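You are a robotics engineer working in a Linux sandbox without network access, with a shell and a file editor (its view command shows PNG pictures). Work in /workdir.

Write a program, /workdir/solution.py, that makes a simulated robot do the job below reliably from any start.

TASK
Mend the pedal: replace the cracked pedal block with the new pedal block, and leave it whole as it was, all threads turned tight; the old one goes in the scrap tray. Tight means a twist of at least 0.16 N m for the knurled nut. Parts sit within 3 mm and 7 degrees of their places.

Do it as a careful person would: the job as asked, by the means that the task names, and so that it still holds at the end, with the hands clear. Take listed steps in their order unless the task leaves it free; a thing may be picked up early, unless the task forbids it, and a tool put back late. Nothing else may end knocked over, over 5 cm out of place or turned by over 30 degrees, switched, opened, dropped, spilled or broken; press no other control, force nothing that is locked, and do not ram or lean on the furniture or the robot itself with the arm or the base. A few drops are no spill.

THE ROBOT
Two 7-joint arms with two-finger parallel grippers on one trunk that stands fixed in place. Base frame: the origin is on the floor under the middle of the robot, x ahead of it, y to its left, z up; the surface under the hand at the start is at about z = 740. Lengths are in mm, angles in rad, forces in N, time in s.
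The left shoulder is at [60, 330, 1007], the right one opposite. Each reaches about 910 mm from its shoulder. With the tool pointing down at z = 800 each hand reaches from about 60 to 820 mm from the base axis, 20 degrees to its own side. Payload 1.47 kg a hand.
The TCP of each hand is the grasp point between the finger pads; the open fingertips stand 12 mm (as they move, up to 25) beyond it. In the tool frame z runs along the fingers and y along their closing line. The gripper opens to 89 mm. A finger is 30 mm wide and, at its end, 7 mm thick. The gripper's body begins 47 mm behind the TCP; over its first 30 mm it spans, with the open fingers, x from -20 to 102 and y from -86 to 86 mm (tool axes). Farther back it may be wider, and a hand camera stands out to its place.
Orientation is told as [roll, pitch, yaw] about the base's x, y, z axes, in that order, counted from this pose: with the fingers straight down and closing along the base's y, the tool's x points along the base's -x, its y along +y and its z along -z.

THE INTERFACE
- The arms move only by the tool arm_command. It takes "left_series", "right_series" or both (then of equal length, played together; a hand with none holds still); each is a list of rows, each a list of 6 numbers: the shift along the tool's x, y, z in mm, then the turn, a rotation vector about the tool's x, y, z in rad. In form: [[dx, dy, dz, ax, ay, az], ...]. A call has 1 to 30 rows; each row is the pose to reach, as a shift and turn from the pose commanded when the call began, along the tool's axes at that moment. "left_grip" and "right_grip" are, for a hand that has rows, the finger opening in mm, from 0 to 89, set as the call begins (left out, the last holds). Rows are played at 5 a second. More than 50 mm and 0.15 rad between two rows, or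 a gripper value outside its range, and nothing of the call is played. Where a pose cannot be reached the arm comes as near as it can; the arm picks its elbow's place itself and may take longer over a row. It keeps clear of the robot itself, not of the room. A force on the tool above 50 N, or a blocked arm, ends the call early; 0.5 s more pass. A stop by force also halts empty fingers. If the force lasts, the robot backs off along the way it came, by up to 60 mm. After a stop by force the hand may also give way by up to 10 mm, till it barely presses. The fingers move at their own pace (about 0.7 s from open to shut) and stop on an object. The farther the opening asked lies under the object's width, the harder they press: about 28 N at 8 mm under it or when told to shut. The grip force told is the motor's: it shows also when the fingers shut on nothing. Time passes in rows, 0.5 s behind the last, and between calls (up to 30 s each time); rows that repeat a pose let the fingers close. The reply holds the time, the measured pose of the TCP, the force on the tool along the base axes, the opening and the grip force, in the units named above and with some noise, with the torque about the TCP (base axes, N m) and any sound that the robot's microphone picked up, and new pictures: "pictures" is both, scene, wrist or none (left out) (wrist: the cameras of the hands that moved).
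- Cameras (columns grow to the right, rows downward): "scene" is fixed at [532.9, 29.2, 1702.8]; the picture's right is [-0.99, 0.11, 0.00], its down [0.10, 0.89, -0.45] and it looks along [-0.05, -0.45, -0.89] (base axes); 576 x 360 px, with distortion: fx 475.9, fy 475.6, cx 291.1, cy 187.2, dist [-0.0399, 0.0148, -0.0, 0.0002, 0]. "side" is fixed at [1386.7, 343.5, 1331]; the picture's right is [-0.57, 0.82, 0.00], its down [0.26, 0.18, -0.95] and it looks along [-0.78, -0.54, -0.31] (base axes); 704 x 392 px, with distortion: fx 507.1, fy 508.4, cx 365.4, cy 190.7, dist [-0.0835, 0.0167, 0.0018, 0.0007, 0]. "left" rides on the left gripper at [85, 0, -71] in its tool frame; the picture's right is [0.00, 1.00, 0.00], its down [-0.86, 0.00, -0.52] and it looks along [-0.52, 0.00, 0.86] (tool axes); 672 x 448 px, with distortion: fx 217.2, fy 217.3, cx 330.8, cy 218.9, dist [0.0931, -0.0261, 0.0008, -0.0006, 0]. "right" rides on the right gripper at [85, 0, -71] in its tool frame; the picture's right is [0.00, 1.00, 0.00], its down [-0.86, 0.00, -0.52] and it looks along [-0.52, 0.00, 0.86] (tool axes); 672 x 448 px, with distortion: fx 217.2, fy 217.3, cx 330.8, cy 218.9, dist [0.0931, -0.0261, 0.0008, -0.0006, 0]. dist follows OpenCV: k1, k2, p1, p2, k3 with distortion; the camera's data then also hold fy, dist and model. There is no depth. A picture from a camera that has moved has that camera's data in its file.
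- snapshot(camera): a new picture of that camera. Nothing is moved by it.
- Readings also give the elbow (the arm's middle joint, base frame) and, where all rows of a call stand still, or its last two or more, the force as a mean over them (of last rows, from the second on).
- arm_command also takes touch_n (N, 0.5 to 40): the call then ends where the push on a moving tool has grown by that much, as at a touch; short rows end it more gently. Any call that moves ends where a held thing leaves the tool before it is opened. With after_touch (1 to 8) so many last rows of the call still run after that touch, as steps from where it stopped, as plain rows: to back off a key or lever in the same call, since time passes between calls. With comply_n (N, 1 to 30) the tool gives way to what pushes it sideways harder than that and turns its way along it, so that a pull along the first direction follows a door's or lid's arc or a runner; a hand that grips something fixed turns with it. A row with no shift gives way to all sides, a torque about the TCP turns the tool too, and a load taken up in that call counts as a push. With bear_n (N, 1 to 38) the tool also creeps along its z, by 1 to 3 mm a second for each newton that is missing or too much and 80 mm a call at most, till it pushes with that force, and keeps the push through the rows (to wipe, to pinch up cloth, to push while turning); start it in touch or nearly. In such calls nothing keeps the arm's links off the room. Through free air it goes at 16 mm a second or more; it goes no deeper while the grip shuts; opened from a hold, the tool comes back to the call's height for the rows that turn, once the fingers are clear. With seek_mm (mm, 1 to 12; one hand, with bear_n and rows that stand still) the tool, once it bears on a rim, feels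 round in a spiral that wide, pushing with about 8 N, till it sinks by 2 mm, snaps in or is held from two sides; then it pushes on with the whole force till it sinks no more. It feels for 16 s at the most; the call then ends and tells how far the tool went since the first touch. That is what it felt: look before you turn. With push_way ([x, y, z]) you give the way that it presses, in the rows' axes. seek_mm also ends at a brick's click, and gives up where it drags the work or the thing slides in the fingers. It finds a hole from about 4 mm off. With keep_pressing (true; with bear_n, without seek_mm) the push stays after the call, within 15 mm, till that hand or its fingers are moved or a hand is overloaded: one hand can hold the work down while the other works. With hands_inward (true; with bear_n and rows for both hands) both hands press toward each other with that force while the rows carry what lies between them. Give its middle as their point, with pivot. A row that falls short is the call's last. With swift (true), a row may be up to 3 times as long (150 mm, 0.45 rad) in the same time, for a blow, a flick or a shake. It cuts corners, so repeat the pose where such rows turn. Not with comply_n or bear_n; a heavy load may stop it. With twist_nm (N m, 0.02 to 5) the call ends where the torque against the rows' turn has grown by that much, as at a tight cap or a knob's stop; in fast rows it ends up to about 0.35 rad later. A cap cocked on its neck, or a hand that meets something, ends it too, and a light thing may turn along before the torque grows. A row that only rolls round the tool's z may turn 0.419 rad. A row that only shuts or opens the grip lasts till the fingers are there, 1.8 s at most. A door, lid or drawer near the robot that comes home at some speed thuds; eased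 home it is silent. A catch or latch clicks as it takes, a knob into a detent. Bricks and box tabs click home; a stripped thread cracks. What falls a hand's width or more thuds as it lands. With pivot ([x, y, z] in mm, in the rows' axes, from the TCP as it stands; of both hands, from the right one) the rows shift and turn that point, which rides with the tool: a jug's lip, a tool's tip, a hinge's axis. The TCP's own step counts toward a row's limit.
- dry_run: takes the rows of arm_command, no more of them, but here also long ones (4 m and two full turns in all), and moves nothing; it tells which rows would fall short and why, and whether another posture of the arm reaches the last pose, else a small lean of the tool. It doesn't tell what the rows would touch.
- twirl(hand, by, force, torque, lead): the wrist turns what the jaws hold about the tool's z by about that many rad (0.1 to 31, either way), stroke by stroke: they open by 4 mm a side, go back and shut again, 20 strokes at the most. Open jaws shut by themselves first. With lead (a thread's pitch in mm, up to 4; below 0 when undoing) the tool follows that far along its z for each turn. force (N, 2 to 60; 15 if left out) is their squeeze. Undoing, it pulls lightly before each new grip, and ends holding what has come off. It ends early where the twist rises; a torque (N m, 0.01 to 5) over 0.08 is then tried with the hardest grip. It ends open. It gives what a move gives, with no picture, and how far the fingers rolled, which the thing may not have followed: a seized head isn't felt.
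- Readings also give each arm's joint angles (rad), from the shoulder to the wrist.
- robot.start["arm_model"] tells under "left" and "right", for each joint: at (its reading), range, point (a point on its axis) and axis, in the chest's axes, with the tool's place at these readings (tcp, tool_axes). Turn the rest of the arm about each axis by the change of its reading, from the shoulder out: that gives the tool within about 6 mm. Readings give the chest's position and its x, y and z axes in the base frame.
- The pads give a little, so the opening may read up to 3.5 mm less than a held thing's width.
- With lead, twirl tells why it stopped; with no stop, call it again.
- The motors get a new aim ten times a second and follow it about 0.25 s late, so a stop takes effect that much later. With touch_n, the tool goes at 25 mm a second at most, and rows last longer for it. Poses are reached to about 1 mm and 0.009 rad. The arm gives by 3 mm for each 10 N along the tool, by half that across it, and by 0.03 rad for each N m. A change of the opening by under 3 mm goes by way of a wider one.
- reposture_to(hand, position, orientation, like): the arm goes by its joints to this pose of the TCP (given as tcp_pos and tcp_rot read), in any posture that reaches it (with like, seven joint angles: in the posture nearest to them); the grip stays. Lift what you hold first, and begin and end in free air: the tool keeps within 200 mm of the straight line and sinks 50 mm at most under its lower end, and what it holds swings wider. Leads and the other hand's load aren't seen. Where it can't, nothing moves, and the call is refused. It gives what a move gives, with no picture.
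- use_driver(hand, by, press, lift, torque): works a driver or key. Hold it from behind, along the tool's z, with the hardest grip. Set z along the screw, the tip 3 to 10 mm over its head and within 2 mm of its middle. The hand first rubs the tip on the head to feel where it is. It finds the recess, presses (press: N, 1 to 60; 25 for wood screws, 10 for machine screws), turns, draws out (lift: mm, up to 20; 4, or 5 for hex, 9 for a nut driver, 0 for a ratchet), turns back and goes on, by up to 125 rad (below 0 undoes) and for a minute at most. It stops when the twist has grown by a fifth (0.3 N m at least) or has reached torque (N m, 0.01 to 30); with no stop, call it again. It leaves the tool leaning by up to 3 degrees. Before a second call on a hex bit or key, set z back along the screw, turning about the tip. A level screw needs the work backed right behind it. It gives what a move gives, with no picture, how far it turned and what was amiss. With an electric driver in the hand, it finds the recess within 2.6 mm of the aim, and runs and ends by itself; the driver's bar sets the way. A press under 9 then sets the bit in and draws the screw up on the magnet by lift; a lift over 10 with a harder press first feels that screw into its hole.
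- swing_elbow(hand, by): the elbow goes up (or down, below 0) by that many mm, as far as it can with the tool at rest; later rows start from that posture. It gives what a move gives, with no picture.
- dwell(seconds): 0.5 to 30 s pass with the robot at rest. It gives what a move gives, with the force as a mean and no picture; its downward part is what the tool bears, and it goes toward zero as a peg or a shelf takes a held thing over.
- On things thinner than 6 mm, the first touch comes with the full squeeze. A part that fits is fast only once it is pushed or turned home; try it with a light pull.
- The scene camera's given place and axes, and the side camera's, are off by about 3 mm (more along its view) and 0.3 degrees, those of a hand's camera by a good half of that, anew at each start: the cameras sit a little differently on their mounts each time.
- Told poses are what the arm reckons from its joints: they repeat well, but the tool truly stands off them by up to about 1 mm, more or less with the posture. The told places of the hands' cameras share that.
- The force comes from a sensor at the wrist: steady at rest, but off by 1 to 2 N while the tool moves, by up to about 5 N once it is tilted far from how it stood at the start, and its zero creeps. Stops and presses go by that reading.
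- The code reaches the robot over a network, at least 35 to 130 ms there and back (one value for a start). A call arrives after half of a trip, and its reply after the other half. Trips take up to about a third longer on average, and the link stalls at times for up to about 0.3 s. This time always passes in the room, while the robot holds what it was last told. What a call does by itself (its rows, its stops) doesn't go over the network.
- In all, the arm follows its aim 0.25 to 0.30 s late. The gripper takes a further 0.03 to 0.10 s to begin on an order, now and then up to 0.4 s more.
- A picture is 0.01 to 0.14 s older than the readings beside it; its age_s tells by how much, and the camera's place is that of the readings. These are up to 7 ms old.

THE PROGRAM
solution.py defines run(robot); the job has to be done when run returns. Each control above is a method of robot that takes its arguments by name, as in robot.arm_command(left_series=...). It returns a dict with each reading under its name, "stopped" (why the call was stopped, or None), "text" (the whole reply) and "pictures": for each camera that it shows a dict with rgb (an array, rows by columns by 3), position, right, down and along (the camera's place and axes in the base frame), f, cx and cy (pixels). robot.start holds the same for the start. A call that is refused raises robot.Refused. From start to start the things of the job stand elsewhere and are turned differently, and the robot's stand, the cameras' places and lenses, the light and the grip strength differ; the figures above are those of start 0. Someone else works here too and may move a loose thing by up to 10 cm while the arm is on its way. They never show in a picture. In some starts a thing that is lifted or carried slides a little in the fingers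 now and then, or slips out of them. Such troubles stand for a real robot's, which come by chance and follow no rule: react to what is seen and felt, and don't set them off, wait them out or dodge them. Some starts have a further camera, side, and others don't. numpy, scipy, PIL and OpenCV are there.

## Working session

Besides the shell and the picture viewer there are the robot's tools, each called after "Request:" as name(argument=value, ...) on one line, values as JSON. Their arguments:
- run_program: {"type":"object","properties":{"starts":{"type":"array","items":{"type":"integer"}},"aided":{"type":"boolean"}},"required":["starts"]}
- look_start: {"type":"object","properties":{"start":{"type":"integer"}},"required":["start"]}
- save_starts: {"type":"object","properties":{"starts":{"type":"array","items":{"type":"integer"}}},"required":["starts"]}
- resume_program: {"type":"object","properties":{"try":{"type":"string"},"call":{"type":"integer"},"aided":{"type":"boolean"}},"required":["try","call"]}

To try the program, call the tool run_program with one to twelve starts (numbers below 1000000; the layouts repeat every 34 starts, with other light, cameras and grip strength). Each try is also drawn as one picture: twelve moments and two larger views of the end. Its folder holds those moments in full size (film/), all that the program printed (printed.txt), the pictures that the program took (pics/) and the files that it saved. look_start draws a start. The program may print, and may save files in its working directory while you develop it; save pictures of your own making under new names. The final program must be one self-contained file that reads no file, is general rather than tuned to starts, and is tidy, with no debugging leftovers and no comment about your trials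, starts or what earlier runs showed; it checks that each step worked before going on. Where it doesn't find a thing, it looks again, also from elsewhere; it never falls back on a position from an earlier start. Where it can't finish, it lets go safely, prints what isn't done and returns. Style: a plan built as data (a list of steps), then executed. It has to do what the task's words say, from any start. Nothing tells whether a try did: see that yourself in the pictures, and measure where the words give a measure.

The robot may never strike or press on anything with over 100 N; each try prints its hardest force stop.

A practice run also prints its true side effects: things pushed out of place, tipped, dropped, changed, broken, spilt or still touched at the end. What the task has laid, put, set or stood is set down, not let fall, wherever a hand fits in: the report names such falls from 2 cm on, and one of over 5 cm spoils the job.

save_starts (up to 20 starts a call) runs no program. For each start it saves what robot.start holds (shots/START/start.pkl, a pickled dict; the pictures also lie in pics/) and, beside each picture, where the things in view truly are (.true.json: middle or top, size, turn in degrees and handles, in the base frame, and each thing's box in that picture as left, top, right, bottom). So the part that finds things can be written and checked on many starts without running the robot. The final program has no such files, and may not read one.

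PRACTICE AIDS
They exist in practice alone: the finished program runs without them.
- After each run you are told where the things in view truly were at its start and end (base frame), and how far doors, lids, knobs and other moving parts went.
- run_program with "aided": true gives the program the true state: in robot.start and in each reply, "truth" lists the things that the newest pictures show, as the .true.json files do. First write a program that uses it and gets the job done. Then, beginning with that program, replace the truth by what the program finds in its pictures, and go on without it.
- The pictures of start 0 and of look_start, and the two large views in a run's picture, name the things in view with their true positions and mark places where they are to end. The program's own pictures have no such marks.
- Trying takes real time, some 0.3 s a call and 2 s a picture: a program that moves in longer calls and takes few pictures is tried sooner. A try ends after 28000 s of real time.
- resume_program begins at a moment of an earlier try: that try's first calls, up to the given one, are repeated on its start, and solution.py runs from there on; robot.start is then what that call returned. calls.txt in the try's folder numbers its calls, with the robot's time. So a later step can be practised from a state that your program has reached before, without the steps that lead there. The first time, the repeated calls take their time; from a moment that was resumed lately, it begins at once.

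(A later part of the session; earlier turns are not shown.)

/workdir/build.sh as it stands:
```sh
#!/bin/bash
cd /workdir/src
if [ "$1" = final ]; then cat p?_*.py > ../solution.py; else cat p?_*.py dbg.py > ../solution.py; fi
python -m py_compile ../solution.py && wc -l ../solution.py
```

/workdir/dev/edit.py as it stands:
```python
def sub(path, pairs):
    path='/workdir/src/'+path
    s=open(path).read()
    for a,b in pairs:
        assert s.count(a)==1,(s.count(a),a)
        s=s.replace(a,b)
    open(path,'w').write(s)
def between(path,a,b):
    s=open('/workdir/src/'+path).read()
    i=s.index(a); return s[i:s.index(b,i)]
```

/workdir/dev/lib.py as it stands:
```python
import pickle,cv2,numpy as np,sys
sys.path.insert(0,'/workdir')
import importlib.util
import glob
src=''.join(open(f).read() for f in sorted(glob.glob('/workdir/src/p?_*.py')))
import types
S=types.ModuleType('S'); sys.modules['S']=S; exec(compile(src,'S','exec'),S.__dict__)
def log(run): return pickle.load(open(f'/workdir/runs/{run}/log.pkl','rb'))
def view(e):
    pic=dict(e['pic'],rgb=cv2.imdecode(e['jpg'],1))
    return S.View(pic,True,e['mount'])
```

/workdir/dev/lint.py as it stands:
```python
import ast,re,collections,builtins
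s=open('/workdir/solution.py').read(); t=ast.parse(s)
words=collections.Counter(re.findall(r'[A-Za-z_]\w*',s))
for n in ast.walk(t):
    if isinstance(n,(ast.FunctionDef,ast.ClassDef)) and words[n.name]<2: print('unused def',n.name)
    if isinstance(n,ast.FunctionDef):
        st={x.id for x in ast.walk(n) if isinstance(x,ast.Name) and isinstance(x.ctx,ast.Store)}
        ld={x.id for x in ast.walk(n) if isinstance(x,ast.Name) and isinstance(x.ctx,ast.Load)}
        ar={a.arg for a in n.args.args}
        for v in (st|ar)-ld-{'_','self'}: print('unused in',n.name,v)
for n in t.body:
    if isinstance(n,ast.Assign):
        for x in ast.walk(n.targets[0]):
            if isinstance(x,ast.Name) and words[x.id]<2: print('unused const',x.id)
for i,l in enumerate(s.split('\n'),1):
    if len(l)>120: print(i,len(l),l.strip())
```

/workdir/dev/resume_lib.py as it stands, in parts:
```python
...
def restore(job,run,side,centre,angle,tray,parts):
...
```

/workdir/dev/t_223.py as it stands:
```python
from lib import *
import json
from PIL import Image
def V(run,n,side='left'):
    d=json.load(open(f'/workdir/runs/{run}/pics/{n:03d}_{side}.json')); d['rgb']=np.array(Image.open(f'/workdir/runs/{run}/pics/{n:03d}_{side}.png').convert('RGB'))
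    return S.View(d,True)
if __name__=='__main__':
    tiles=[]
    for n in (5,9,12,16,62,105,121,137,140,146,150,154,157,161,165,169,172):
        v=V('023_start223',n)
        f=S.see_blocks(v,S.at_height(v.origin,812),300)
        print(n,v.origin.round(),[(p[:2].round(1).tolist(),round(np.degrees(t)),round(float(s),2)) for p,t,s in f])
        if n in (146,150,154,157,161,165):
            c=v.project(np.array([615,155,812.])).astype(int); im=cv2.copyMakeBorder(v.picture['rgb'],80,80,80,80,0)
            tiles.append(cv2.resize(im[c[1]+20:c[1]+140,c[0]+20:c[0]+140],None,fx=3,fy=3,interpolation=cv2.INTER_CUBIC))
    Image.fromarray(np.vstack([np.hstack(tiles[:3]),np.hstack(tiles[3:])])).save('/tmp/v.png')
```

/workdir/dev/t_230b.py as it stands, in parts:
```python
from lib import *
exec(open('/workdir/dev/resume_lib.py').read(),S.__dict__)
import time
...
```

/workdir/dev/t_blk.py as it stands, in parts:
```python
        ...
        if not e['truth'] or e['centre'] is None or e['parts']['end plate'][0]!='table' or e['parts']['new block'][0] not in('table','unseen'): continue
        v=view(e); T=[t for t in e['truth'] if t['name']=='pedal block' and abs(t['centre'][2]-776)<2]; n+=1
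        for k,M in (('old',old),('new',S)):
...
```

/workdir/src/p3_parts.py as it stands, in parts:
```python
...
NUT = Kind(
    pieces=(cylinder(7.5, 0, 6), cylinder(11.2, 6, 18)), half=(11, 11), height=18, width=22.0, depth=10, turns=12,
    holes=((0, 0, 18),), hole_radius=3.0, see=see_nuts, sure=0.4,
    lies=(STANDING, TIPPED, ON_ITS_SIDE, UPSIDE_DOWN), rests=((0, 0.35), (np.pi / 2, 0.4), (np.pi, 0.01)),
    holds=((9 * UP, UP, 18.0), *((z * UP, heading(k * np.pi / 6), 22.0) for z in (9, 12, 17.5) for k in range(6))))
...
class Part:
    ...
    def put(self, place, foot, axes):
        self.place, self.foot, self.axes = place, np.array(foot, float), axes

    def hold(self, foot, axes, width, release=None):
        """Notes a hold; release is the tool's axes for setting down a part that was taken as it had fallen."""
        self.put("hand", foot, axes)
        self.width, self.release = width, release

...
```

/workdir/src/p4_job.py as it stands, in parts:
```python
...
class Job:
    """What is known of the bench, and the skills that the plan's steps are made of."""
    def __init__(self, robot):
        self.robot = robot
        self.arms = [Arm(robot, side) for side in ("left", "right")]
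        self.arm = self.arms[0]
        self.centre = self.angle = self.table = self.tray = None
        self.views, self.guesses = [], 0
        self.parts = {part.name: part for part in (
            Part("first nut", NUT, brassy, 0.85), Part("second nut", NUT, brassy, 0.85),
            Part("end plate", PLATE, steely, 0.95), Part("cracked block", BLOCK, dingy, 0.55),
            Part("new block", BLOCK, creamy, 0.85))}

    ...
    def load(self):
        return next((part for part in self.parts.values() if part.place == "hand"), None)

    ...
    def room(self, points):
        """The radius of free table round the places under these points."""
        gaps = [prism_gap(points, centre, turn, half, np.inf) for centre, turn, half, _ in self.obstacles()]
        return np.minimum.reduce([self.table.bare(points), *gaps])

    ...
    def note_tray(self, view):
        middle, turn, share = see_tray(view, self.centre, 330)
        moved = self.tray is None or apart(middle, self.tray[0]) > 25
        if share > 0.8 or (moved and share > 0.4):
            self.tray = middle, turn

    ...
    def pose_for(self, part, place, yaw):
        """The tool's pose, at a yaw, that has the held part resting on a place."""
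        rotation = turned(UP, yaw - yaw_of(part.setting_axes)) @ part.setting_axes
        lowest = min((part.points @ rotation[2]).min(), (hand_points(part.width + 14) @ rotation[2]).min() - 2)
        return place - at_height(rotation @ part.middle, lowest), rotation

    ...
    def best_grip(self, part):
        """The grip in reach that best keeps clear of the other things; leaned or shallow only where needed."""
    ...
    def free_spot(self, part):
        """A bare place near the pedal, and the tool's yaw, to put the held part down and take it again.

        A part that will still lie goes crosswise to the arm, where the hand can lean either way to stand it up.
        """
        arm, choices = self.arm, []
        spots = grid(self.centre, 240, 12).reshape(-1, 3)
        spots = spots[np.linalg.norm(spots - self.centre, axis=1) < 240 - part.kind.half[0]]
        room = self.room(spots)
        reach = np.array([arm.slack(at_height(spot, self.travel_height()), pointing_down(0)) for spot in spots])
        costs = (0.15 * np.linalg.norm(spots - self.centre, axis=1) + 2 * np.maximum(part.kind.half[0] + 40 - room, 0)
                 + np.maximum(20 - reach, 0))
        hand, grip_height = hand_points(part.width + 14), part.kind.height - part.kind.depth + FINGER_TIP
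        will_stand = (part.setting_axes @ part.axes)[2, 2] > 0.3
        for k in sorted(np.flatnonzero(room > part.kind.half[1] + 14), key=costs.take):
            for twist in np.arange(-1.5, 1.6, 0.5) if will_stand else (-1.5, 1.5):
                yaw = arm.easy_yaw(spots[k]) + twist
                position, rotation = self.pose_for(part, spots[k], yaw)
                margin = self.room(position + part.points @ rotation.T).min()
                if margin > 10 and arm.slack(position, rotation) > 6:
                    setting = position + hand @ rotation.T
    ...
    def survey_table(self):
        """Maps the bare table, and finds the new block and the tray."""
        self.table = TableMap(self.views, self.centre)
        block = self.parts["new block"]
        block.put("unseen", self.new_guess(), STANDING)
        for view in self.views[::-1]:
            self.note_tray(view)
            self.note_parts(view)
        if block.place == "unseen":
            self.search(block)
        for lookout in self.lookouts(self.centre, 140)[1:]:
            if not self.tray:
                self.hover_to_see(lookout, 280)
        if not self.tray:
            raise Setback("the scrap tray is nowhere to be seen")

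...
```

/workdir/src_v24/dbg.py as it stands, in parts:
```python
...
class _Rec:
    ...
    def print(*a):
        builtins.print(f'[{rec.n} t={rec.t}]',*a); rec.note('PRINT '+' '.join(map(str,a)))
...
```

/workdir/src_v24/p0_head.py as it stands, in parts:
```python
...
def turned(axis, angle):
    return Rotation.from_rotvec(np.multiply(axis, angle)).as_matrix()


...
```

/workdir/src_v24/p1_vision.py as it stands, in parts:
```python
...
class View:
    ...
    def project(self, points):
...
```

View /tmp/v.png

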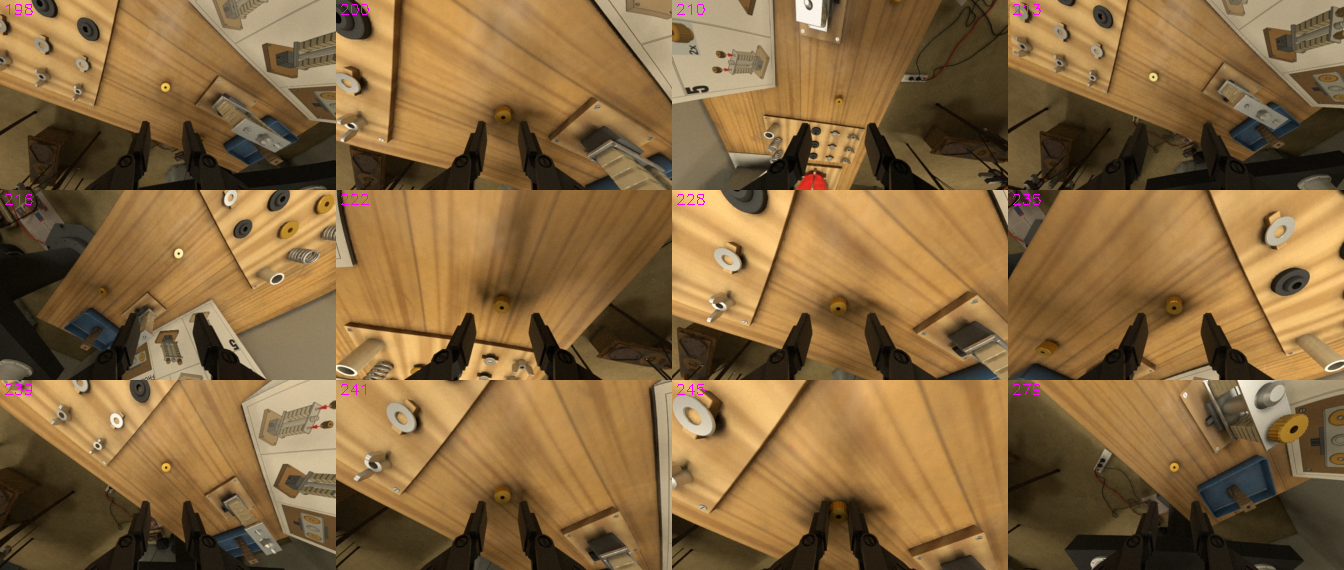

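```bash
cd /workdir && cp -r src src_v26 && cat > /tmp/e.py <<'EOF'
import sys; sys.path.insert(0,'dev')
from edit import sub, between
sub('p4_job.py',[('''        A part that will still lie goes crosswise to the arm, where the hand can lean either way to stand it up.
''','''        A part that will still lie goes crosswise to the arm, where the hand can lean either way to stand it up.
        A nut, which rolls when it falls, keeps back from the table's open edge.
'''),
('''        costs = (0.15 * np.linalg.norm(spots - self.centre, axis=1) + 2 * np.maximum(part.kind.half[0] + 40 - room, 0)
                 + np.maximum(20 - reach, 0))
''','''        toward_edge = np.maximum((self.centre - spots) @ self.table.to_leaflet - 15, 0)
        costs = (0.15 * np.linalg.norm(spots - self.centre, axis=1) + 2 * np.maximum(part.kind.half[0] + 40 - room, 0)
                 + np.maximum(20 - reach, 0) + 0.8 * toward_edge * (part.kind is NUT))
''')])
EOF
python /tmp/e.py && cat > dev/t_park.py <<'EOF'
from lib import *
import types,json
old=types.ModuleType('O'); sys.modules['O']=old
exec(''.join(open(f).read() for f in sorted(glob.glob('/workdir/src_v26/p?_*.py'))),old.__dict__)
for M in (S,old): exec(open('/workdir/dev/resume_lib.py').read(),M.__dict__)
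runs={}
for r in sorted(glob.glob('/workdir/runs/02[2-4]_start*')): runs[int(r.split('start')[1])%34]=r.split('/')[-1]
for L in range(int(sys.argv[1]),34,2):
    run=runs[L]; T=[]
    for x in glob.glob(f'/workdir/shots/{L}/**/*.true.json',recursive=True):
        d=json.load(open(x)); T+= d if isinstance(d,list) else d.get('things',d.get('truth',[]))
    g=lambda n,f=lambda t:True:next((t for t in T if t.get('name')==n and 'centre' in t and f(t)),None)
    ped=g('pedal barrel'); tray=g('scrap tray'); blk=g('pedal block',lambda t:t['centre'][2]<800)
    side='left' if len(glob.glob(f'/workdir/runs/{run}/pics/*left.png'))>3 else 'right'
    line=f'{L:2d}'
    for M in (old,S):
        class R:
            start=pickle.load(open(f'/workdir/shots/{L}/start.pkl','rb')); Refused=Exception
        j=M.Job(R()); P={n:('pedal',None) for n in ('first nut','second nut','end plate','cracked block')}
        M.restore(j,run,side,(*ped['centre'][:2],740),np.radians(ped['yaw']+180),(*(tray['centre'][:2] if tray else (0,0)),0),P)
        j.tray=None
        for v in j.views[::-1]: j.note_tray(v)
        if blk: j.parts['new block'].put('table',(*blk['centre'][:2],740),M.turned(M.UP,np.radians(blk['yaw'])))
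        o=''
        for n in ('first nut','second nut','end plate'):
            p=j.parts[n]; ax=M.FINGERS_DOWN
            p.hold([0,0,33.] if 'nut' in n else [0,0,30.],ax,p.kind.width)
            spot,yaw=j.free_spot(p); rm=j.room(spot[None])[0]; pos,rot=j.pose_for(p,spot,yaw); p.put('table',spot,rot@ax)
            o+=' %4d/%2d'%((j.centre-spot)@j.table.to_leaflet,rm)
        aw=''
        for n in ('new block','end plate','second nut','first nut'):
            p=j.parts[n]
            if p.place!='table': aw+='?'; continue
            try: y,lean,d=j.best_grip(p); aw+='.' if not lean and d==p.kind.depth else 'L'
            except M.Setback: aw+='X'
            p.place='pedal'
        line+=' |'+o+' '+aw
    print(line,flush=True)
EOF
cd dev; (python t_park.py 0 > /tmp/a.txt 2>&1 &  python t_park.py 1 > /tmp/b.txt 2>&1; wait); sort -n /tmp/a.txt /tmp/b.txt
```

```text
 0 |  120/74  126/57  -13/66 .... |  -25/56   -6/70  131/84 ....
 1 |   56/62  141/70   -2/52 .... |   13/55    3/42   90/66 ....
 2 |  120/72  108/65   60/73 .... |   12/49   48/52  120/90 ....
 3 |  117/72   97/66    1/95 .... |   -6/86  -34/53  113/90 ....
 4 |  124/74   55/76  170/48 .... |   38/78   76/49  125/81 ....
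 5 |  119/72  113/61  125/59 .... |  -19/37   71/57  135/82 ....
 6 |  118/64  102/64  135/72 .... |   35/52   44/48  128/83 ....
 7 |  120/74   50/65  146/72 L... |    3/89  -31/57  122/91 L...
 8 |  120/73  118/57   31/89 .... |    7/80    5/58  116/91 ....
 9 |  117/65   21/71  153/60 .... |   14/81  -33/47  129/81 ....
10 |  119/73  117/64  101/61 .... |  -33/52   73/55  132/84 ....
11 |  122/64  133/72    3/89 L... |   10/63  -10/53  137/82 L...
12 |  119/73  105/57   -4/89 L... |   -4/89  -30/51  116/91 L...
13 |  118/54  156/53  172/48 L... |  102/55  140/48  171/48 L...
14 |  119/72  113/61   74/72 L... |   21/62  -55/45  131/90 L...
15 |  117/73  124/69   97/96 .... |  -46/52   19/46  129/91 ....
16 |  118/72  116/69  156/56 .... |  -16/53   91/52  135/82 ....
17 |  117/67   95/54   -5/95 .... |    3/86  -12/56  104/90 ....
18 |  112/64   56/69  -19/65 .... |    6/86   25/54  123/89 ....
19 |  116/60   51/71  154/54 .... |   34/78   80/61  126/81 ....
20 |   97/52   18/78   85/57 .... |   -6/86  -26/56  112/99 ....
21 |   74/72  142/52    0/75 .... |   15/78   61/58  125/84 ....
22 |  120/73  118/69  104/75 .... |    8/58  -21/45  131/84 ....
23 |    1/50   65/65  -57/48 LL.. |    1/50  -48/48   82/81 L...
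24 |  117/72  112/69  163/56 .... |  -24/51  -12/48  120/90 ....
25 |  118/72  108/62   20/95 .... |   -4/84   -6/53  115/90 ....
26 |  120/72   -9/75   74/65 .... |   -9/75   20/60  128/81 ....
27 |  120/73    3/72  152/60 .... |    3/72  -12/56  131/84 ....
28 |  118/72  111/61  -39/64 .... |  -22/61  -57/46  128/85 ....
29 |  118/63  -15/84  153/61 .... |  -15/84    2/54  136/82 ....
30 |  118/72   40/73  169/48 .... |   -1/70   48/53  135/82 ....
31 |  119/72  106/66   50/85 L... |   32/78   90/53  127/81 L...
32 |  109/64   40/78  -18/61 .L.. |   -1/84   -2/53  117/89 ....
33 |  122/62   73/63   -7/82 .... |  -13/77   13/60   96/84 ....
```

```bash
cd /workdir && ./build.sh final && python dev/lint.py; cp solution.py final_v27.py
```

```text
1709 ../solution.py
unused in pedal_candidates score
```

Request:
run_program(starts=[250,251,252,253,254,255,256,257,258,259,260,261])

```text
start 250: the program ran to its end; ended at 628 s after 278 calls; force stops 0; side effects: none; picture: runs/027_start250/film.png
truly, at the start (base frame, mm): pedal block middle [483.0, -390.0, 826.0], turned 180.0 degrees; pedal block middle [452.0, -449.0, 776.0], turned 94.0 degrees; pedal barrel middle [450.0, -390.0, 825.0], turned -180.0 degrees; pedal end plate middle [450.0, -390.0, 870.0], turned 180.0 degrees; knurled nut middle [483.0, -390.0, 874.0], turned -180.0 degrees; knurled nut middle [417.0, -390.0, 874.0], turned -180.0 degrees; cracked pedal block middle [417.0, -390.0, 826.0], turned 180.0 degrees; scrap tray top [271.0, -384.0, 744.0], turned -168.0 degrees; leaflet middle [481.0, -592.0, 873.0], turned -178.0 degrees
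truly, at the end (base frame, mm): pedal block middle [484.0, -390.0, 826.0], turned -179.0 degrees; pedal block middle [417.0, -390.0, 826.0], turned 179.0 degrees; pedal barrel middle [450.0, -390.0, 825.0], turned -180.0 degrees; pedal end plate middle [449.0, -389.0, 870.0], turned -180.0 degrees; knurled nut middle [483.0, -390.0, 874.0], turned 154.0 degrees; knurled nut middle [417.0, -390.0, 874.0], turned 12.0 degrees; cracked pedal block middle [267.0, -383.0, 780.0], turned -152.0 degrees; scrap tray top [271.0, -384.0, 744.0], turned -168.0 degrees; leaflet middle [481.0, -592.0, 873.0], turned -178.0 degrees; scrap tray middle [271.0, -384.0, 755.0], turned -168.0 degrees
The pedal is mended, and the cracked block is in the scrap tray.

start 251: the program ran to its end; ended at 438 s after 243 calls; force stops 0; side effects: none; picture: runs/027_start251/film.png
truly, at the start (base frame, mm): pedal block middle [688.0, -5.0, 826.0], turned -135.0 degrees; pedal block middle [677.0, 98.0, 776.0], turned -11.0 degrees; pedal barrel middle [665.0, -28.0, 825.0], turned -135.0 degrees; pedal end plate middle [665.0, -28.0, 870.0], turned -135.0 degrees; knurled nut middle [688.0, -5.0, 874.0], turned -135.0 degrees; knurled nut middle [641.0, -52.0, 874.0], turned -135.0 degrees; cracked pedal block middle [641.0, -52.0, 826.0], turned -135.0 degrees; scrap tray top [539.0, -91.0, 744.0], turned -160.0 degrees; scrap tray middle [539.0, -91.0, 755.0], turned -160.0 degrees
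truly, at the end (base frame, mm): pedal block middle [688.0, -5.0, 826.0], turned -135.0 degrees; pedal block middle [593.0, -20.0, 761.0], turned -168.0 degrees; pedal barrel middle [665.0, -28.0, 825.0], turned -135.0 degrees; pedal end plate middle [594.0, 128.0, 748.0], turned 36.0 degrees; knurled nut middle [606.0, 57.0, 749.0], turned 19.0 degrees; knurled nut middle [533.0, 46.0, 749.0], turned -8.0 degrees; cracked pedal block middle [539.0, -103.0, 780.0], turned 162.0 degrees; scrap tray top [539.0, -91.0, 744.0], turned -160.0 degrees; scrap tray middle [539.0, -91.0, 755.0], turned -160.0 degrees; leaflet middle [775.0, -159.0, 873.0], turned -138.0 degrees; saddle washer middle [838.0, 248.0, 758.0], turned -135.0 degrees; rubber pad middle [882.0, 204.0, 755.0], turned -135.0 degrees; saddle wing nut middle [793.0, 293.0, 760.0], turned -45.0 degrees; nose spacer middle [972.0, 115.0, 771.0], turned -135.0 degrees
put on the new block: the new block has left the fingers
put on the new block: the hand has no way to the new block
put on the new block: the hand has no way to the new block
put on the new block: the hand has no way to the new block
put on the new block: the hand has no way to the new block
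put on the new block: the hand has no way to the new block
Not done: put on the new block; put on the end plate; screw on the second nut; screw on the first nut; tighten the first nut; tighten the second nut; check the pedal; lift the hand clear

start 252: the program ran to its end; ended at 628 s after 280 calls; force stops 0; side effects: none; picture: runs/027_start252/film.png
truly, at the start (base frame, mm): pedal block middle [653.0, 30.0, 826.0], turned -135.0 degrees; pedal block middle [783.0, 140.0, 776.0], turned 22.0 degrees; pedal barrel middle [629.0, 7.0, 825.0], turned -135.0 degrees; pedal end plate middle [629.0, 7.0, 870.0], turned -135.0 degrees; knurled nut middle [653.0, 30.0, 874.0], turned -135.0 degrees; knurled nut middle [606.0, -16.0, 874.0], turned -135.0 degrees; cracked pedal block middle [606.0, -16.0, 826.0], turned -135.0 degrees; scrap tray top [446.0, -29.0, 744.0], turned -158.0 degrees; scrap tray middle [446.0, -29.0, 755.0], turned -158.0 degrees
truly, at the end (base frame, mm): pedal block middle [653.0, 30.0, 826.0], turned -135.0 degrees; pedal block middle [607.0, -16.0, 826.0], turned 45.0 degrees; pedal barrel middle [629.0, 7.0, 825.0], turned -135.0 degrees; pedal end plate middle [630.0, 7.0, 870.0], turned -135.0 degrees; knurled nut middle [653.0, 30.0, 874.0], turned -20.0 degrees; knurled nut middle [606.0, -16.0, 874.0], turned 4.0 degrees; cracked pedal block middle [444.0, -35.0, 780.0], turned -166.0 degrees; scrap tray top [446.0, -29.0, 744.0], turned -158.0 degrees; leaflet middle [741.0, -154.0, 873.0], turned -136.0 degrees; scrap tray middle [446.0, -29.0, 755.0], turned -158.0 degrees; saddle washer middle [803.0, 284.0, 758.0], turned -135.0 degrees; rubber pad middle [847.0, 239.0, 755.0], turned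 -135.0 degrees
The pedal is mended, and the cracked block is in the scrap tray.

start 253: the program ran to its end; ended at 616 s after 273 calls; force stops 0; side effects: none; picture: runs/027_start253/film.png
truly, at the start (base frame, mm): pedal block middle [490.0, 583.0, 826.0], turned -90.0 degrees; pedal block middle [534.0, 686.0, 776.0], turned 33.0 degrees; pedal barrel middle [490.0, 550.0, 825.0], turned -90.0 degrees; pedal end plate middle [490.0, 550.0, 870.0], turned -90.0 degrees; knurled nut middle [490.0, 583.0, 874.0], turned -90.0 degrees; knurled nut middle [490.0, 517.0, 874.0], turned -90.0 degrees; cracked pedal block middle [490.0, 517.0, 826.0], turned -90.0 degrees; scrap tray top [386.0, 356.0, 744.0], turned -93.0 degrees; scrap tray middle [386.0, 356.0, 755.0], turned -93.0 degrees
truly, at the end (base frame, mm): pedal block middle [490.0, 583.0, 826.0], turned -90.0 degrees; pedal block middle [490.0, 517.0, 826.0], turned 90.0 degrees; pedal barrel middle [490.0, 550.0, 825.0], turned -90.0 degrees; pedal end plate middle [491.0, 549.0, 870.0], turned -90.0 degrees; knurled nut middle [490.0, 583.0, 874.0], turned -107.0 degrees; knurled nut middle [490.0, 517.0, 874.0], turned -126.0 degrees; cracked pedal block middle [385.0, 343.0, 780.0], turned -92.0 degrees; scrap tray top [386.0, 356.0, 744.0], turned -93.0 degrees; leaflet middle [680.0, 513.0, 873.0], turned -94.0 degrees; scrap tray middle [386.0, 356.0, 755.0], turned -93.0 degrees
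The pedal is mended, and the cracked block is in the scrap tray.

start 254: the program ran to its end; ended at 739 s after 350 calls; force stops 0; side effects: none; picture: runs/027_start254/film.png
truly, at the start (base frame, mm): pedal block middle [653.0, 101.0, 826.0], turned -135.0 degrees; pedal block middle [716.0, 216.0, 776.0], turned -136.0 degrees; pedal barrel middle [629.0, 78.0, 825.0], turned -135.0 degrees; pedal end plate middle [629.0, 78.0, 870.0], turned -135.0 degrees; knurled nut middle [653.0, 101.0, 874.0], turned -135.0 degrees; knurled nut middle [606.0, 54.0, 874.0], turned -135.0 degrees; cracked pedal block middle [606.0, 54.0, 826.0], turned -135.0 degrees; scrap tray top [501.0, -11.0, 744.0], turned -131.0 degrees; scrap tray middle [501.0, -11.0, 755.0], turned -131.0 degrees
truly, at the end (base frame, mm): pedal block middle [653.0, 101.0, 826.0], turned -135.0 degrees; pedal block middle [606.0, 54.0, 826.0], turned 135.0 degrees; pedal barrel middle [629.0, 78.0, 825.0], turned -135.0 degrees; pedal end plate middle [629.0, 77.0, 870.0], turned -135.0 degrees; knurled nut middle [653.0, 101.0, 874.0], turned 49.0 degrees; knurled nut middle [606.0, 54.0, 874.0], turned 36.0 degrees; cracked pedal block middle [497.0, -19.0, 780.0], turned 141.0 degrees; scrap tray top [501.0, -11.0, 744.0], turned -131.0 degrees; leaflet middle [752.0, -59.0, 873.0], turned -140.0 degrees; scrap tray middle [501.0, -11.0, 755.0], turned -131.0 degrees
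put on the new block: the new block has left the fingers
The pedal is mended, and the cracked block is in the scrap tray.

start 255: the program ran to its end; ended at 786 s after 371 calls; force stops 0; side effects: none; picture: runs/027_start255/film.png
truly, at the start (base frame, mm): pedal block middle [582.0, 101.0, 826.0], turned -135.0 degrees; pedal block middle [481.0, 237.0, 776.0], turned 79.0 degrees; pedal barrel middle [559.0, 78.0, 825.0], turned -135.0 degrees; pedal end plate middle [559.0, 78.0, 870.0], turned -135.0 degrees; knurled nut middle [582.0, 101.0, 874.0], turned -135.0 degrees; knurled nut middle [535.0, 54.0, 874.0], turned -135.0 degrees; cracked pedal block middle [535.0, 54.0, 826.0], turned -135.0 degrees; scrap tray top [449.0, -36.0, 744.0], turned -117.0 degrees; scrap tray middle [449.0, -36.0, 755.0], turned -117.0 degrees
truly, at the end (base frame, mm): pedal block middle [582.0, 101.0, 826.0], turned -135.0 degrees; pedal block middle [536.0, 55.0, 826.0], turned 135.0 degrees; pedal barrel middle [559.0, 78.0, 825.0], turned -135.0 degrees; pedal end plate middle [559.0, 78.0, 870.0], turned -135.0 degrees; knurled nut middle [582.0, 101.0, 874.0], turned -4.0 degrees; knurled nut middle [535.0, 54.0, 874.0], turned 61.0 degrees; cracked pedal block middle [444.0, -36.0, 780.0], turned 65.0 degrees; scrap tray top [449.0, -36.0, 744.0], turned -117.0 degrees; leaflet middle [738.0, -36.0, 873.0], turned -135.0 degrees; scrap tray middle [449.0, -36.0, 755.0], turned -117.0 degrees; saddle washer middle [732.0, 354.0, 758.0], turned -135.0 degrees
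put on the end plate: the end plate has left the fingers
put on the end plate: the end plate has left the fingers
The pedal is mended, and the cracked block is in the scrap tray.

start 256: the program ran to its end; ended at 897 s after 366 calls; force stops 0; side effects: none; picture: runs/027_start256/film.png
truly, at the start (base frame, mm): pedal block middle [617.0, 136.0, 826.0], turned -135.0 degrees; pedal block middle [484.0, 155.0, 776.0], turned -86.0 degrees; pedal barrel middle [594.0, 113.0, 825.0], turned -135.0 degrees; pedal end plate middle [594.0, 113.0, 870.0], turned -135.0 degrees; knurled nut middle [617.0, 136.0, 874.0], turned -135.0 degrees; knurled nut middle [571.0, 90.0, 874.0], turned -135.0 degrees; cracked pedal block middle [571.0, 90.0, 826.0], turned -135.0 degrees; scrap tray top [457.0, 2.0, 744.0], turned -127.0 degrees; scrap tray middle [457.0, 2.0, 755.0], turned -127.0 degrees
truly, at the end (base frame, mm): pedal block middle [617.0, 136.0, 826.0], turned -135.0 degrees; pedal block middle [571.0, 90.0, 826.0], turned 45.0 degrees; pedal barrel middle [594.0, 113.0, 825.0], turned -135.0 degrees; pedal end plate middle [594.0, 113.0, 870.0], turned -135.0 degrees; knurled nut middle [617.0, 136.0, 874.0], turned 0.0 degrees; knurled nut middle [571.0, 90.0, 874.0], turned 43.0 degrees; cracked pedal block middle [438.0, 11.0, 780.0], turned 140.0 degrees; scrap tray top [457.0, 2.0, 744.0], turned -127.0 degrees; leaflet middle [748.0, 9.0, 873.0], turned -137.0 degrees; scrap tray middle [457.0, 2.0, 755.0], turned -127.0 degrees
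The pedal is mended, and the cracked block is in the scrap tray.

start 257: the program ran to its end; ended at 228 s after 114 calls; force stops 0; side effects: none; picture: runs/027_start257/film.png
truly, at the start (base frame, mm): pedal block middle [653.0, 30.0, 826.0], turned -135.0 degrees; pedal block middle [615.0, 155.0, 776.0], turned -48.0 degrees; pedal barrel middle [629.0, 7.0, 825.0], turned -135.0 degrees; pedal end plate middle [629.0, 7.0, 870.0], turned -135.0 degrees; knurled nut middle [653.0, 30.0, 874.0], turned -135.0 degrees; knurled nut middle [606.0, -16.0, 874.0], turned -135.0 degrees; cracked pedal block middle [606.0, -16.0, 826.0], turned -135.0 degrees; scrap tray top [447.0, -37.0, 744.0], turned -110.0 degrees; scrap tray middle [447.0, -37.0, 755.0], turned -110.0 degrees
truly, at the end (base frame, mm): pedal block middle [653.0, 30.0, 826.0], turned -134.0 degrees; pedal block middle [615.0, 155.0, 776.0], turned -48.0 degrees; pedal barrel middle [629.0, 7.0, 825.0], turned -135.0 degrees; pedal end plate middle [708.0, -13.0, 756.0], turned 42.0 degrees; knurled nut middle [714.0, 126.0, 749.0], turned -68.0 degrees; knurled nut middle [725.0, 187.0, 749.0], turned 18.0 degrees; cracked pedal block middle [606.0, -16.0, 826.0], turned -135.0 degrees; scrap tray top [447.0, -37.0, 744.0], turned -110.0 degrees; leaflet middle [777.0, -86.0, 873.0], turned -138.0 degrees; scrap tray middle [447.0, -37.0, 755.0], turned -110.0 degrees; rubber pad middle [847.0, 239.0, 755.0], turned -135.0 degrees; saddle washer middle [803.0, 284.0, 758.0], turned -135.0 degrees; nose spacer middle [936.0, 150.0, 771.0], turned -135.0 degrees; saddle wing nut middle [758.0, 328.0, 760.0], turned -45.0 degrees; rubber pad middle [892.0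, 284.0, 755.0], turned -135.0 degrees; spring cup middle [937.0, 240.0, 754.0], turned -135.0 degrees
take off the end plate: the end plate has left the fingers
take off the end plate: the arm was stopped: stopped in row 4 (left hand): the force on the tool changed by as much as was asked; the commanded pose now lies on the row's line, as far along as the tool got
take off the end plate: the arm was stopped: stopped in row 4 (left hand): the force on the tool changed by as much as was asked; the commanded pose now lies on the row's line, as far along as the tool got
take off the end plate: the arm was stopped: stopped in row 4 (left hand): the force on the tool changed by as much as was asked; the commanded pose now lies on the row's line, as far along as the tool got
take off the end plate: the arm was stopped: stopped in row 4 (left hand): the force on the tool changed by as much as was asked; the commanded pose now lies on the row's line, as far along as the tool got
take off the end plate: the fingers missed the end plate
Not done: take off the end plate; take off the cracked block; put the cracked block in the scrap tray; put on the new block; put on the end plate; screw on the second nut; screw on the first nut; tighten the first nut; tighten the second nut; check the pedal; lift the hand clear

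start 258: the program ran to its end; ended at 583 s after 268 calls; force stops 0; side effects: none; picture: runs/027_start258/film.png
truly, at the start (base frame, mm): pedal block middle [582.0, 101.0, 826.0], turned -135.0 degrees; pedal block middle [485.0, 178.0, 776.0], turned 26.0 degrees; pedal barrel middle [559.0, 78.0, 825.0], turned -135.0 degrees; pedal end plate middle [559.0, 78.0, 870.0], turned -135.0 degrees; knurled nut middle [582.0, 101.0, 874.0], turned -135.0 degrees; knurled nut middle [535.0, 54.0, 874.0], turned -135.0 degrees; cracked pedal block middle [535.0, 54.0, 826.0], turned -135.0 degrees; scrap tray top [406.0, 61.0, 744.0], turned -164.0 degrees; scrap tray middle [406.0, 61.0, 755.0], turned -164.0 degrees; leaflet middle [686.0, -72.0, 873.0], turned -132.0 degrees
truly, at the end (base frame, mm): pedal block middle [582.0, 101.0, 826.0], turned -135.0 degrees; pedal block middle [535.0, 54.0, 826.0], turned 45.0 degrees; pedal barrel middle [559.0, 78.0, 825.0], turned -135.0 degrees; pedal end plate middle [559.0, 78.0, 870.0], turned -136.0 degrees; knurled nut middle [582.0, 101.0, 874.0], turned 43.0 degrees; knurled nut middle [535.0, 54.0, 874.0], turned 87.0 degrees; cracked pedal block middle [400.0, 54.0, 780.0], turned -148.0 degrees; scrap tray top [406.0, 61.0, 744.0], turned -164.0 degrees; leaflet middle [686.0, -72.0, 873.0], turned -132.0 degrees; scrap tray middle [406.0, 61.0, 755.0], turned -164.0 degrees; saddle washer middle [732.0, 354.0, 758.0], turned -135.0 degrees
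The pedal is mended, and the cracked block is in the scrap tray.

start 259: the program ran to its end; ended at 725 s after 342 calls; force stops 0; side effects: none; picture: runs/027_start259/film.png
truly, at the start (base frame, mm): pedal block middle [653.0, 101.0, 826.0], turned -135.0 degrees; pedal block middle [592.0, 159.0, 776.0], turned 24.0 degrees; pedal barrel middle [629.0, 78.0, 825.0], turned -135.0 degrees; pedal end plate middle [629.0, 78.0, 870.0], turned -135.0 degrees; knurled nut middle [653.0, 101.0, 874.0], turned -135.0 degrees; knurled nut middle [606.0, 54.0, 874.0], turned -135.0 degrees; cracked pedal block middle [606.0, 54.0, 826.0], turned -135.0 degrees; scrap tray top [489.0, 16.0, 744.0], turned -150.0 degrees; scrap tray middle [489.0, 16.0, 755.0], turned -150.0 degrees
truly, at the end (base frame, mm): pedal block middle [653.0, 101.0, 826.0], turned -135.0 degrees; pedal block middle [606.0, 54.0, 826.0], turned -45.0 degrees; pedal barrel middle [629.0, 78.0, 825.0], turned -135.0 degrees; pedal end plate middle [630.0, 78.0, 870.0], turned -135.0 degrees; knurled nut middle [653.0, 101.0, 874.0], turned -7.0 degrees; knurled nut middle [606.0, 54.0, 874.0], turned -14.0 degrees; cracked pedal block middle [494.0, 6.0, 780.0], turned 143.0 degrees; scrap tray top [489.0, 16.0, 744.0], turned -150.0 degrees; leaflet middle [769.0, -28.0, 873.0], turned -138.0 degrees; scrap tray middle [489.0, 16.0, 755.0], turned -150.0 degrees
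put on the end plate: the end plate has left the fingers
screw on the second nut: the second nut has left the fingers
The pedal is mended, and the cracked block is in the scrap tray.

start 260: the program ran to its end; ended at 556 s after 257 calls; force stops 0; side effects: none; picture: runs/027_start260/film.png
truly, at the start (base frame, mm): pedal block middle [490.0, 583.0, 826.0], turned -90.0 degrees; pedal block middle [471.0, 659.0, 776.0], turned 36.0 degrees; pedal barrel middle [490.0, 550.0, 825.0], turned -90.0 degrees; pedal end plate middle [490.0, 550.0, 870.0], turned -90.0 degrees; knurled nut middle [490.0, 583.0, 874.0], turned -90.0 degrees; knurled nut middle [490.0, 517.0, 874.0], turned -90.0 degrees; cracked pedal block middle [490.0, 517.0, 826.0], turned -90.0 degrees; scrap tray top [387.0, 377.0, 744.0], turned -77.0 degrees; scrap tray middle [387.0, 377.0, 755.0], turned -77.0 degrees; leaflet middle [652.0, 548.0, 873.0], turned -89.0 degrees
truly, at the end (base frame, mm): pedal block middle [490.0, 583.0, 826.0], turned -90.0 degrees; pedal block middle [490.0, 516.0, 826.0], turned 0.0 degrees; pedal barrel middle [490.0, 550.0, 825.0], turned -90.0 degrees; pedal end plate middle [490.0, 550.0, 870.0], turned -90.0 degrees; knurled nut middle [490.0, 583.0, 874.0], turned -138.0 degrees; knurled nut middle [490.0, 517.0, 874.0], turned -132.0 degrees; cracked pedal block middle [370.0, 372.0, 780.0], turned 174.0 degrees; scrap tray top [387.0, 377.0, 744.0], turned -77.0 degrees; leaflet middle [652.0, 548.0, 873.0], turned -89.0 degrees; scrap tray middle [387.0, 377.0, 755.0], turned -77.0 degrees
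The pedal is mended, and the cracked block is in the scrap tray.

start 261: the program ran to its end; ended at 648 s after 287 calls; force stops 0; side effects: none; picture: runs/027_start261/film.png
truly, at the start (base frame, mm): pedal block middle [688.0, 66.0, 826.0], turned -135.0 degrees; pedal block middle [781.0, 79.0, 776.0], turned 104.0 degrees; pedal barrel middle [665.0, 42.0, 825.0], turned -135.0 degrees; pedal end plate middle [665.0, 42.0, 870.0], turned -135.0 degrees; knurled nut middle [688.0, 66.0, 874.0], turned -135.0 degrees; knurled nut middle [641.0, 19.0, 874.0], turned -135.0 degrees; cracked pedal block middle [641.0, 19.0, 826.0], turned -135.0 degrees; scrap tray top [596.0, 115.0, 744.0], turned 133.0 degrees; scrap tray middle [596.0, 115.0, 755.0], turned 133.0 degrees
truly, at the end (base frame, mm): pedal block middle [688.0, 66.0, 826.0], turned -135.0 degrees; pedal block middle [642.0, 19.0, 826.0], turned -135.0 degrees; pedal barrel middle [665.0, 42.0, 825.0], turned -135.0 degrees; pedal end plate middle [665.0, 42.0, 870.0], turned -135.0 degrees; knurled nut middle [688.0, 66.0, 874.0], turned 31.0 degrees; knurled nut middle [641.0, 19.0, 874.0], turned 3.0 degrees; cracked pedal block middle [593.0, 126.0, 780.0], turned -172.0 degrees; scrap tray top [596.0, 115.0, 744.0], turned 133.0 degrees; scrap tray middle [596.0, 115.0, 755.0], turned 133.0 degrees; leaflet middle [794.0, -113.0, 873.0], turned -134.0 degrees; saddle washer middle [838.0, 319.0, 758.0], turned -135.0 degrees
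The pedal is mended, and the cracked block is in the scrap tray.
```

```bash
cd /workdir/dev && cat > t_crop.py <<'EOF'
from t_223 import *
import os
def crops(run,lo,cnt,P,r=90,side='left',size=300):
    ns=sorted(int(f[:3]) for f in os.listdir(f'/workdir/runs/{run}/pics') if f.endswith(side+'.png'))
    print(run,[(n,V(run,n,side).origin.round().astype(int).tolist()) for n in ns if n>=lo][:cnt+10]); tiles=[]
    for n in [n for n in ns if n>=lo][:cnt]:
        v=V(run,n,side); c=np.clip(v.project(np.array(P,float)).astype(int),0,[671,447]); im=cv2.copyMakeBorder(v.picture['rgb'],r,r,r,r,0)
        t=cv2.resize(im[c[1]:c[1]+2*r,c[0]:c[0]+2*r],(size,size),interpolation=cv2.INTER_CUBIC); cv2.putText(t,str(n),(3,14),0,0.5,(255,0,255),1); tiles.append(t)
    return np.hstack(tiles)
if __name__=='__main__':
    Image.fromarray(np.vstack([crops('027_start251',178,4,(593,-20,761)),crops('027_start257',120,4,(708,-13,756))])).save('/tmp/v.png')
EOF
python t_crop.py
```

```text
027_start251 []Traceback (most recent call last):
  File "/workdir/dev/t_crop.py", line 11, in <module>
    Image.fromarray(np.vstack([crops('027_start251',178,4,(593,-20,761)),crops('027_start257',120,4,(708,-13,756))])).save('/tmp/v.png')
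                               ~~~~~^^^^^^^^^^^^^^^^^^^^^^^^^^^^^^^^^^^^
  File "/workdir/dev/t_crop.py", line 9, in crops
    return np.hstack(tiles)
           ~~~~~~~~~^^^^^^^
    return _nx.concatenate(arrs, 1, dtype=dtype, casting=casting)
           ~~~~~~~~~~~~~~~^^^^^^^^^^^^^^^^^^^^^^^^^^^^^^^^^^^^^^^
ValueError: need at least one array to concatenate
```

View /tmp/v.png

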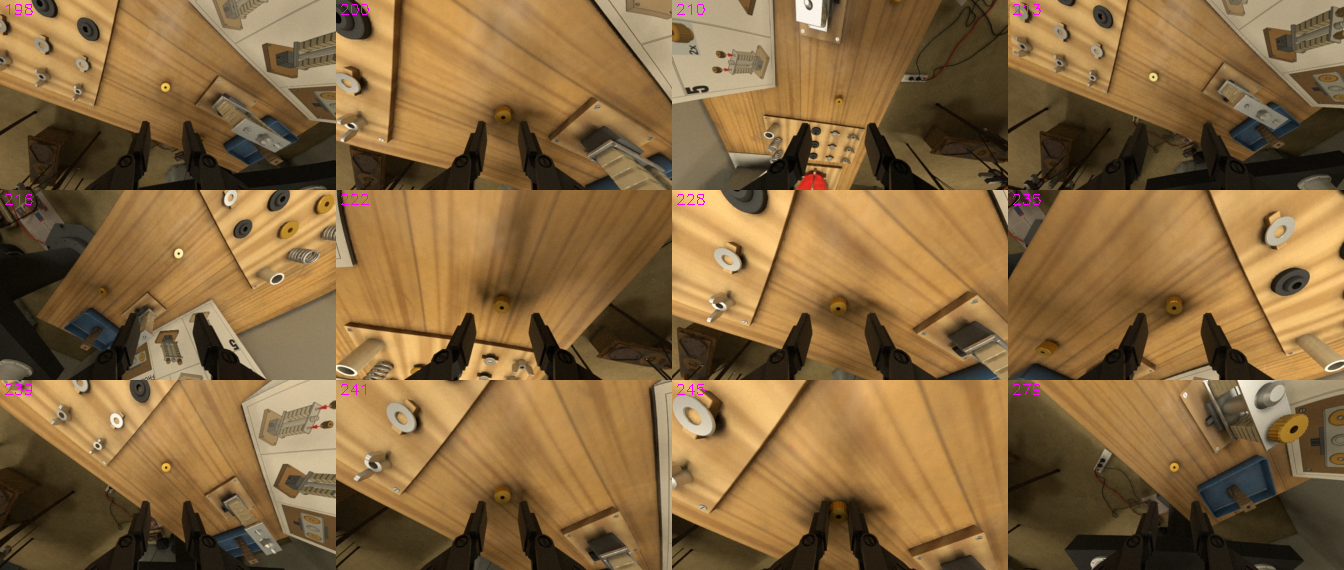

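```bash
cd /workdir/dev && python - <<'EOF'
from t_crop import *
Image.fromarray(np.vstack([crops('027_start251',178,4,(593,-20,761),side='right'),crops('027_start257',105,4,(708,-13,756))])).save('/tmp/v.png')
EOF
```

```text
027_start251 [(180, [668, 23, 994]), (186, [530, 37, 910]), (191, [609, -71, 1028]), (194, [659, 59, 1028]), (198, [521, 65, 1028]), (201, [611, -103, 995]), (204, [668, 24, 994]), (210, [531, 36, 910]), (215, [609, -71, 1028]), (218, [660, 58, 1028]), (221, [521, 65, 1028]), (225, [611, -103, 994]), (228, [668, 23, 994]), (233, [530, 37, 910])]
027_start257 []Traceback (most recent call last):
  File "<stdin>", line 2, in <module>
  File "/workdir/dev/t_crop.py", line 9, in crops
    return np.hstack(tiles)
           ~~~~~~~~~^^^^^^^
    return _nx.concatenate(arrs, 1, dtype=dtype, casting=casting)
           ~~~~~~~~~~~~~~~^^^^^^^^^^^^^^^^^^^^^^^^^^^^^^^^^^^^^^^
ValueError: need at least one array to concatenate
```

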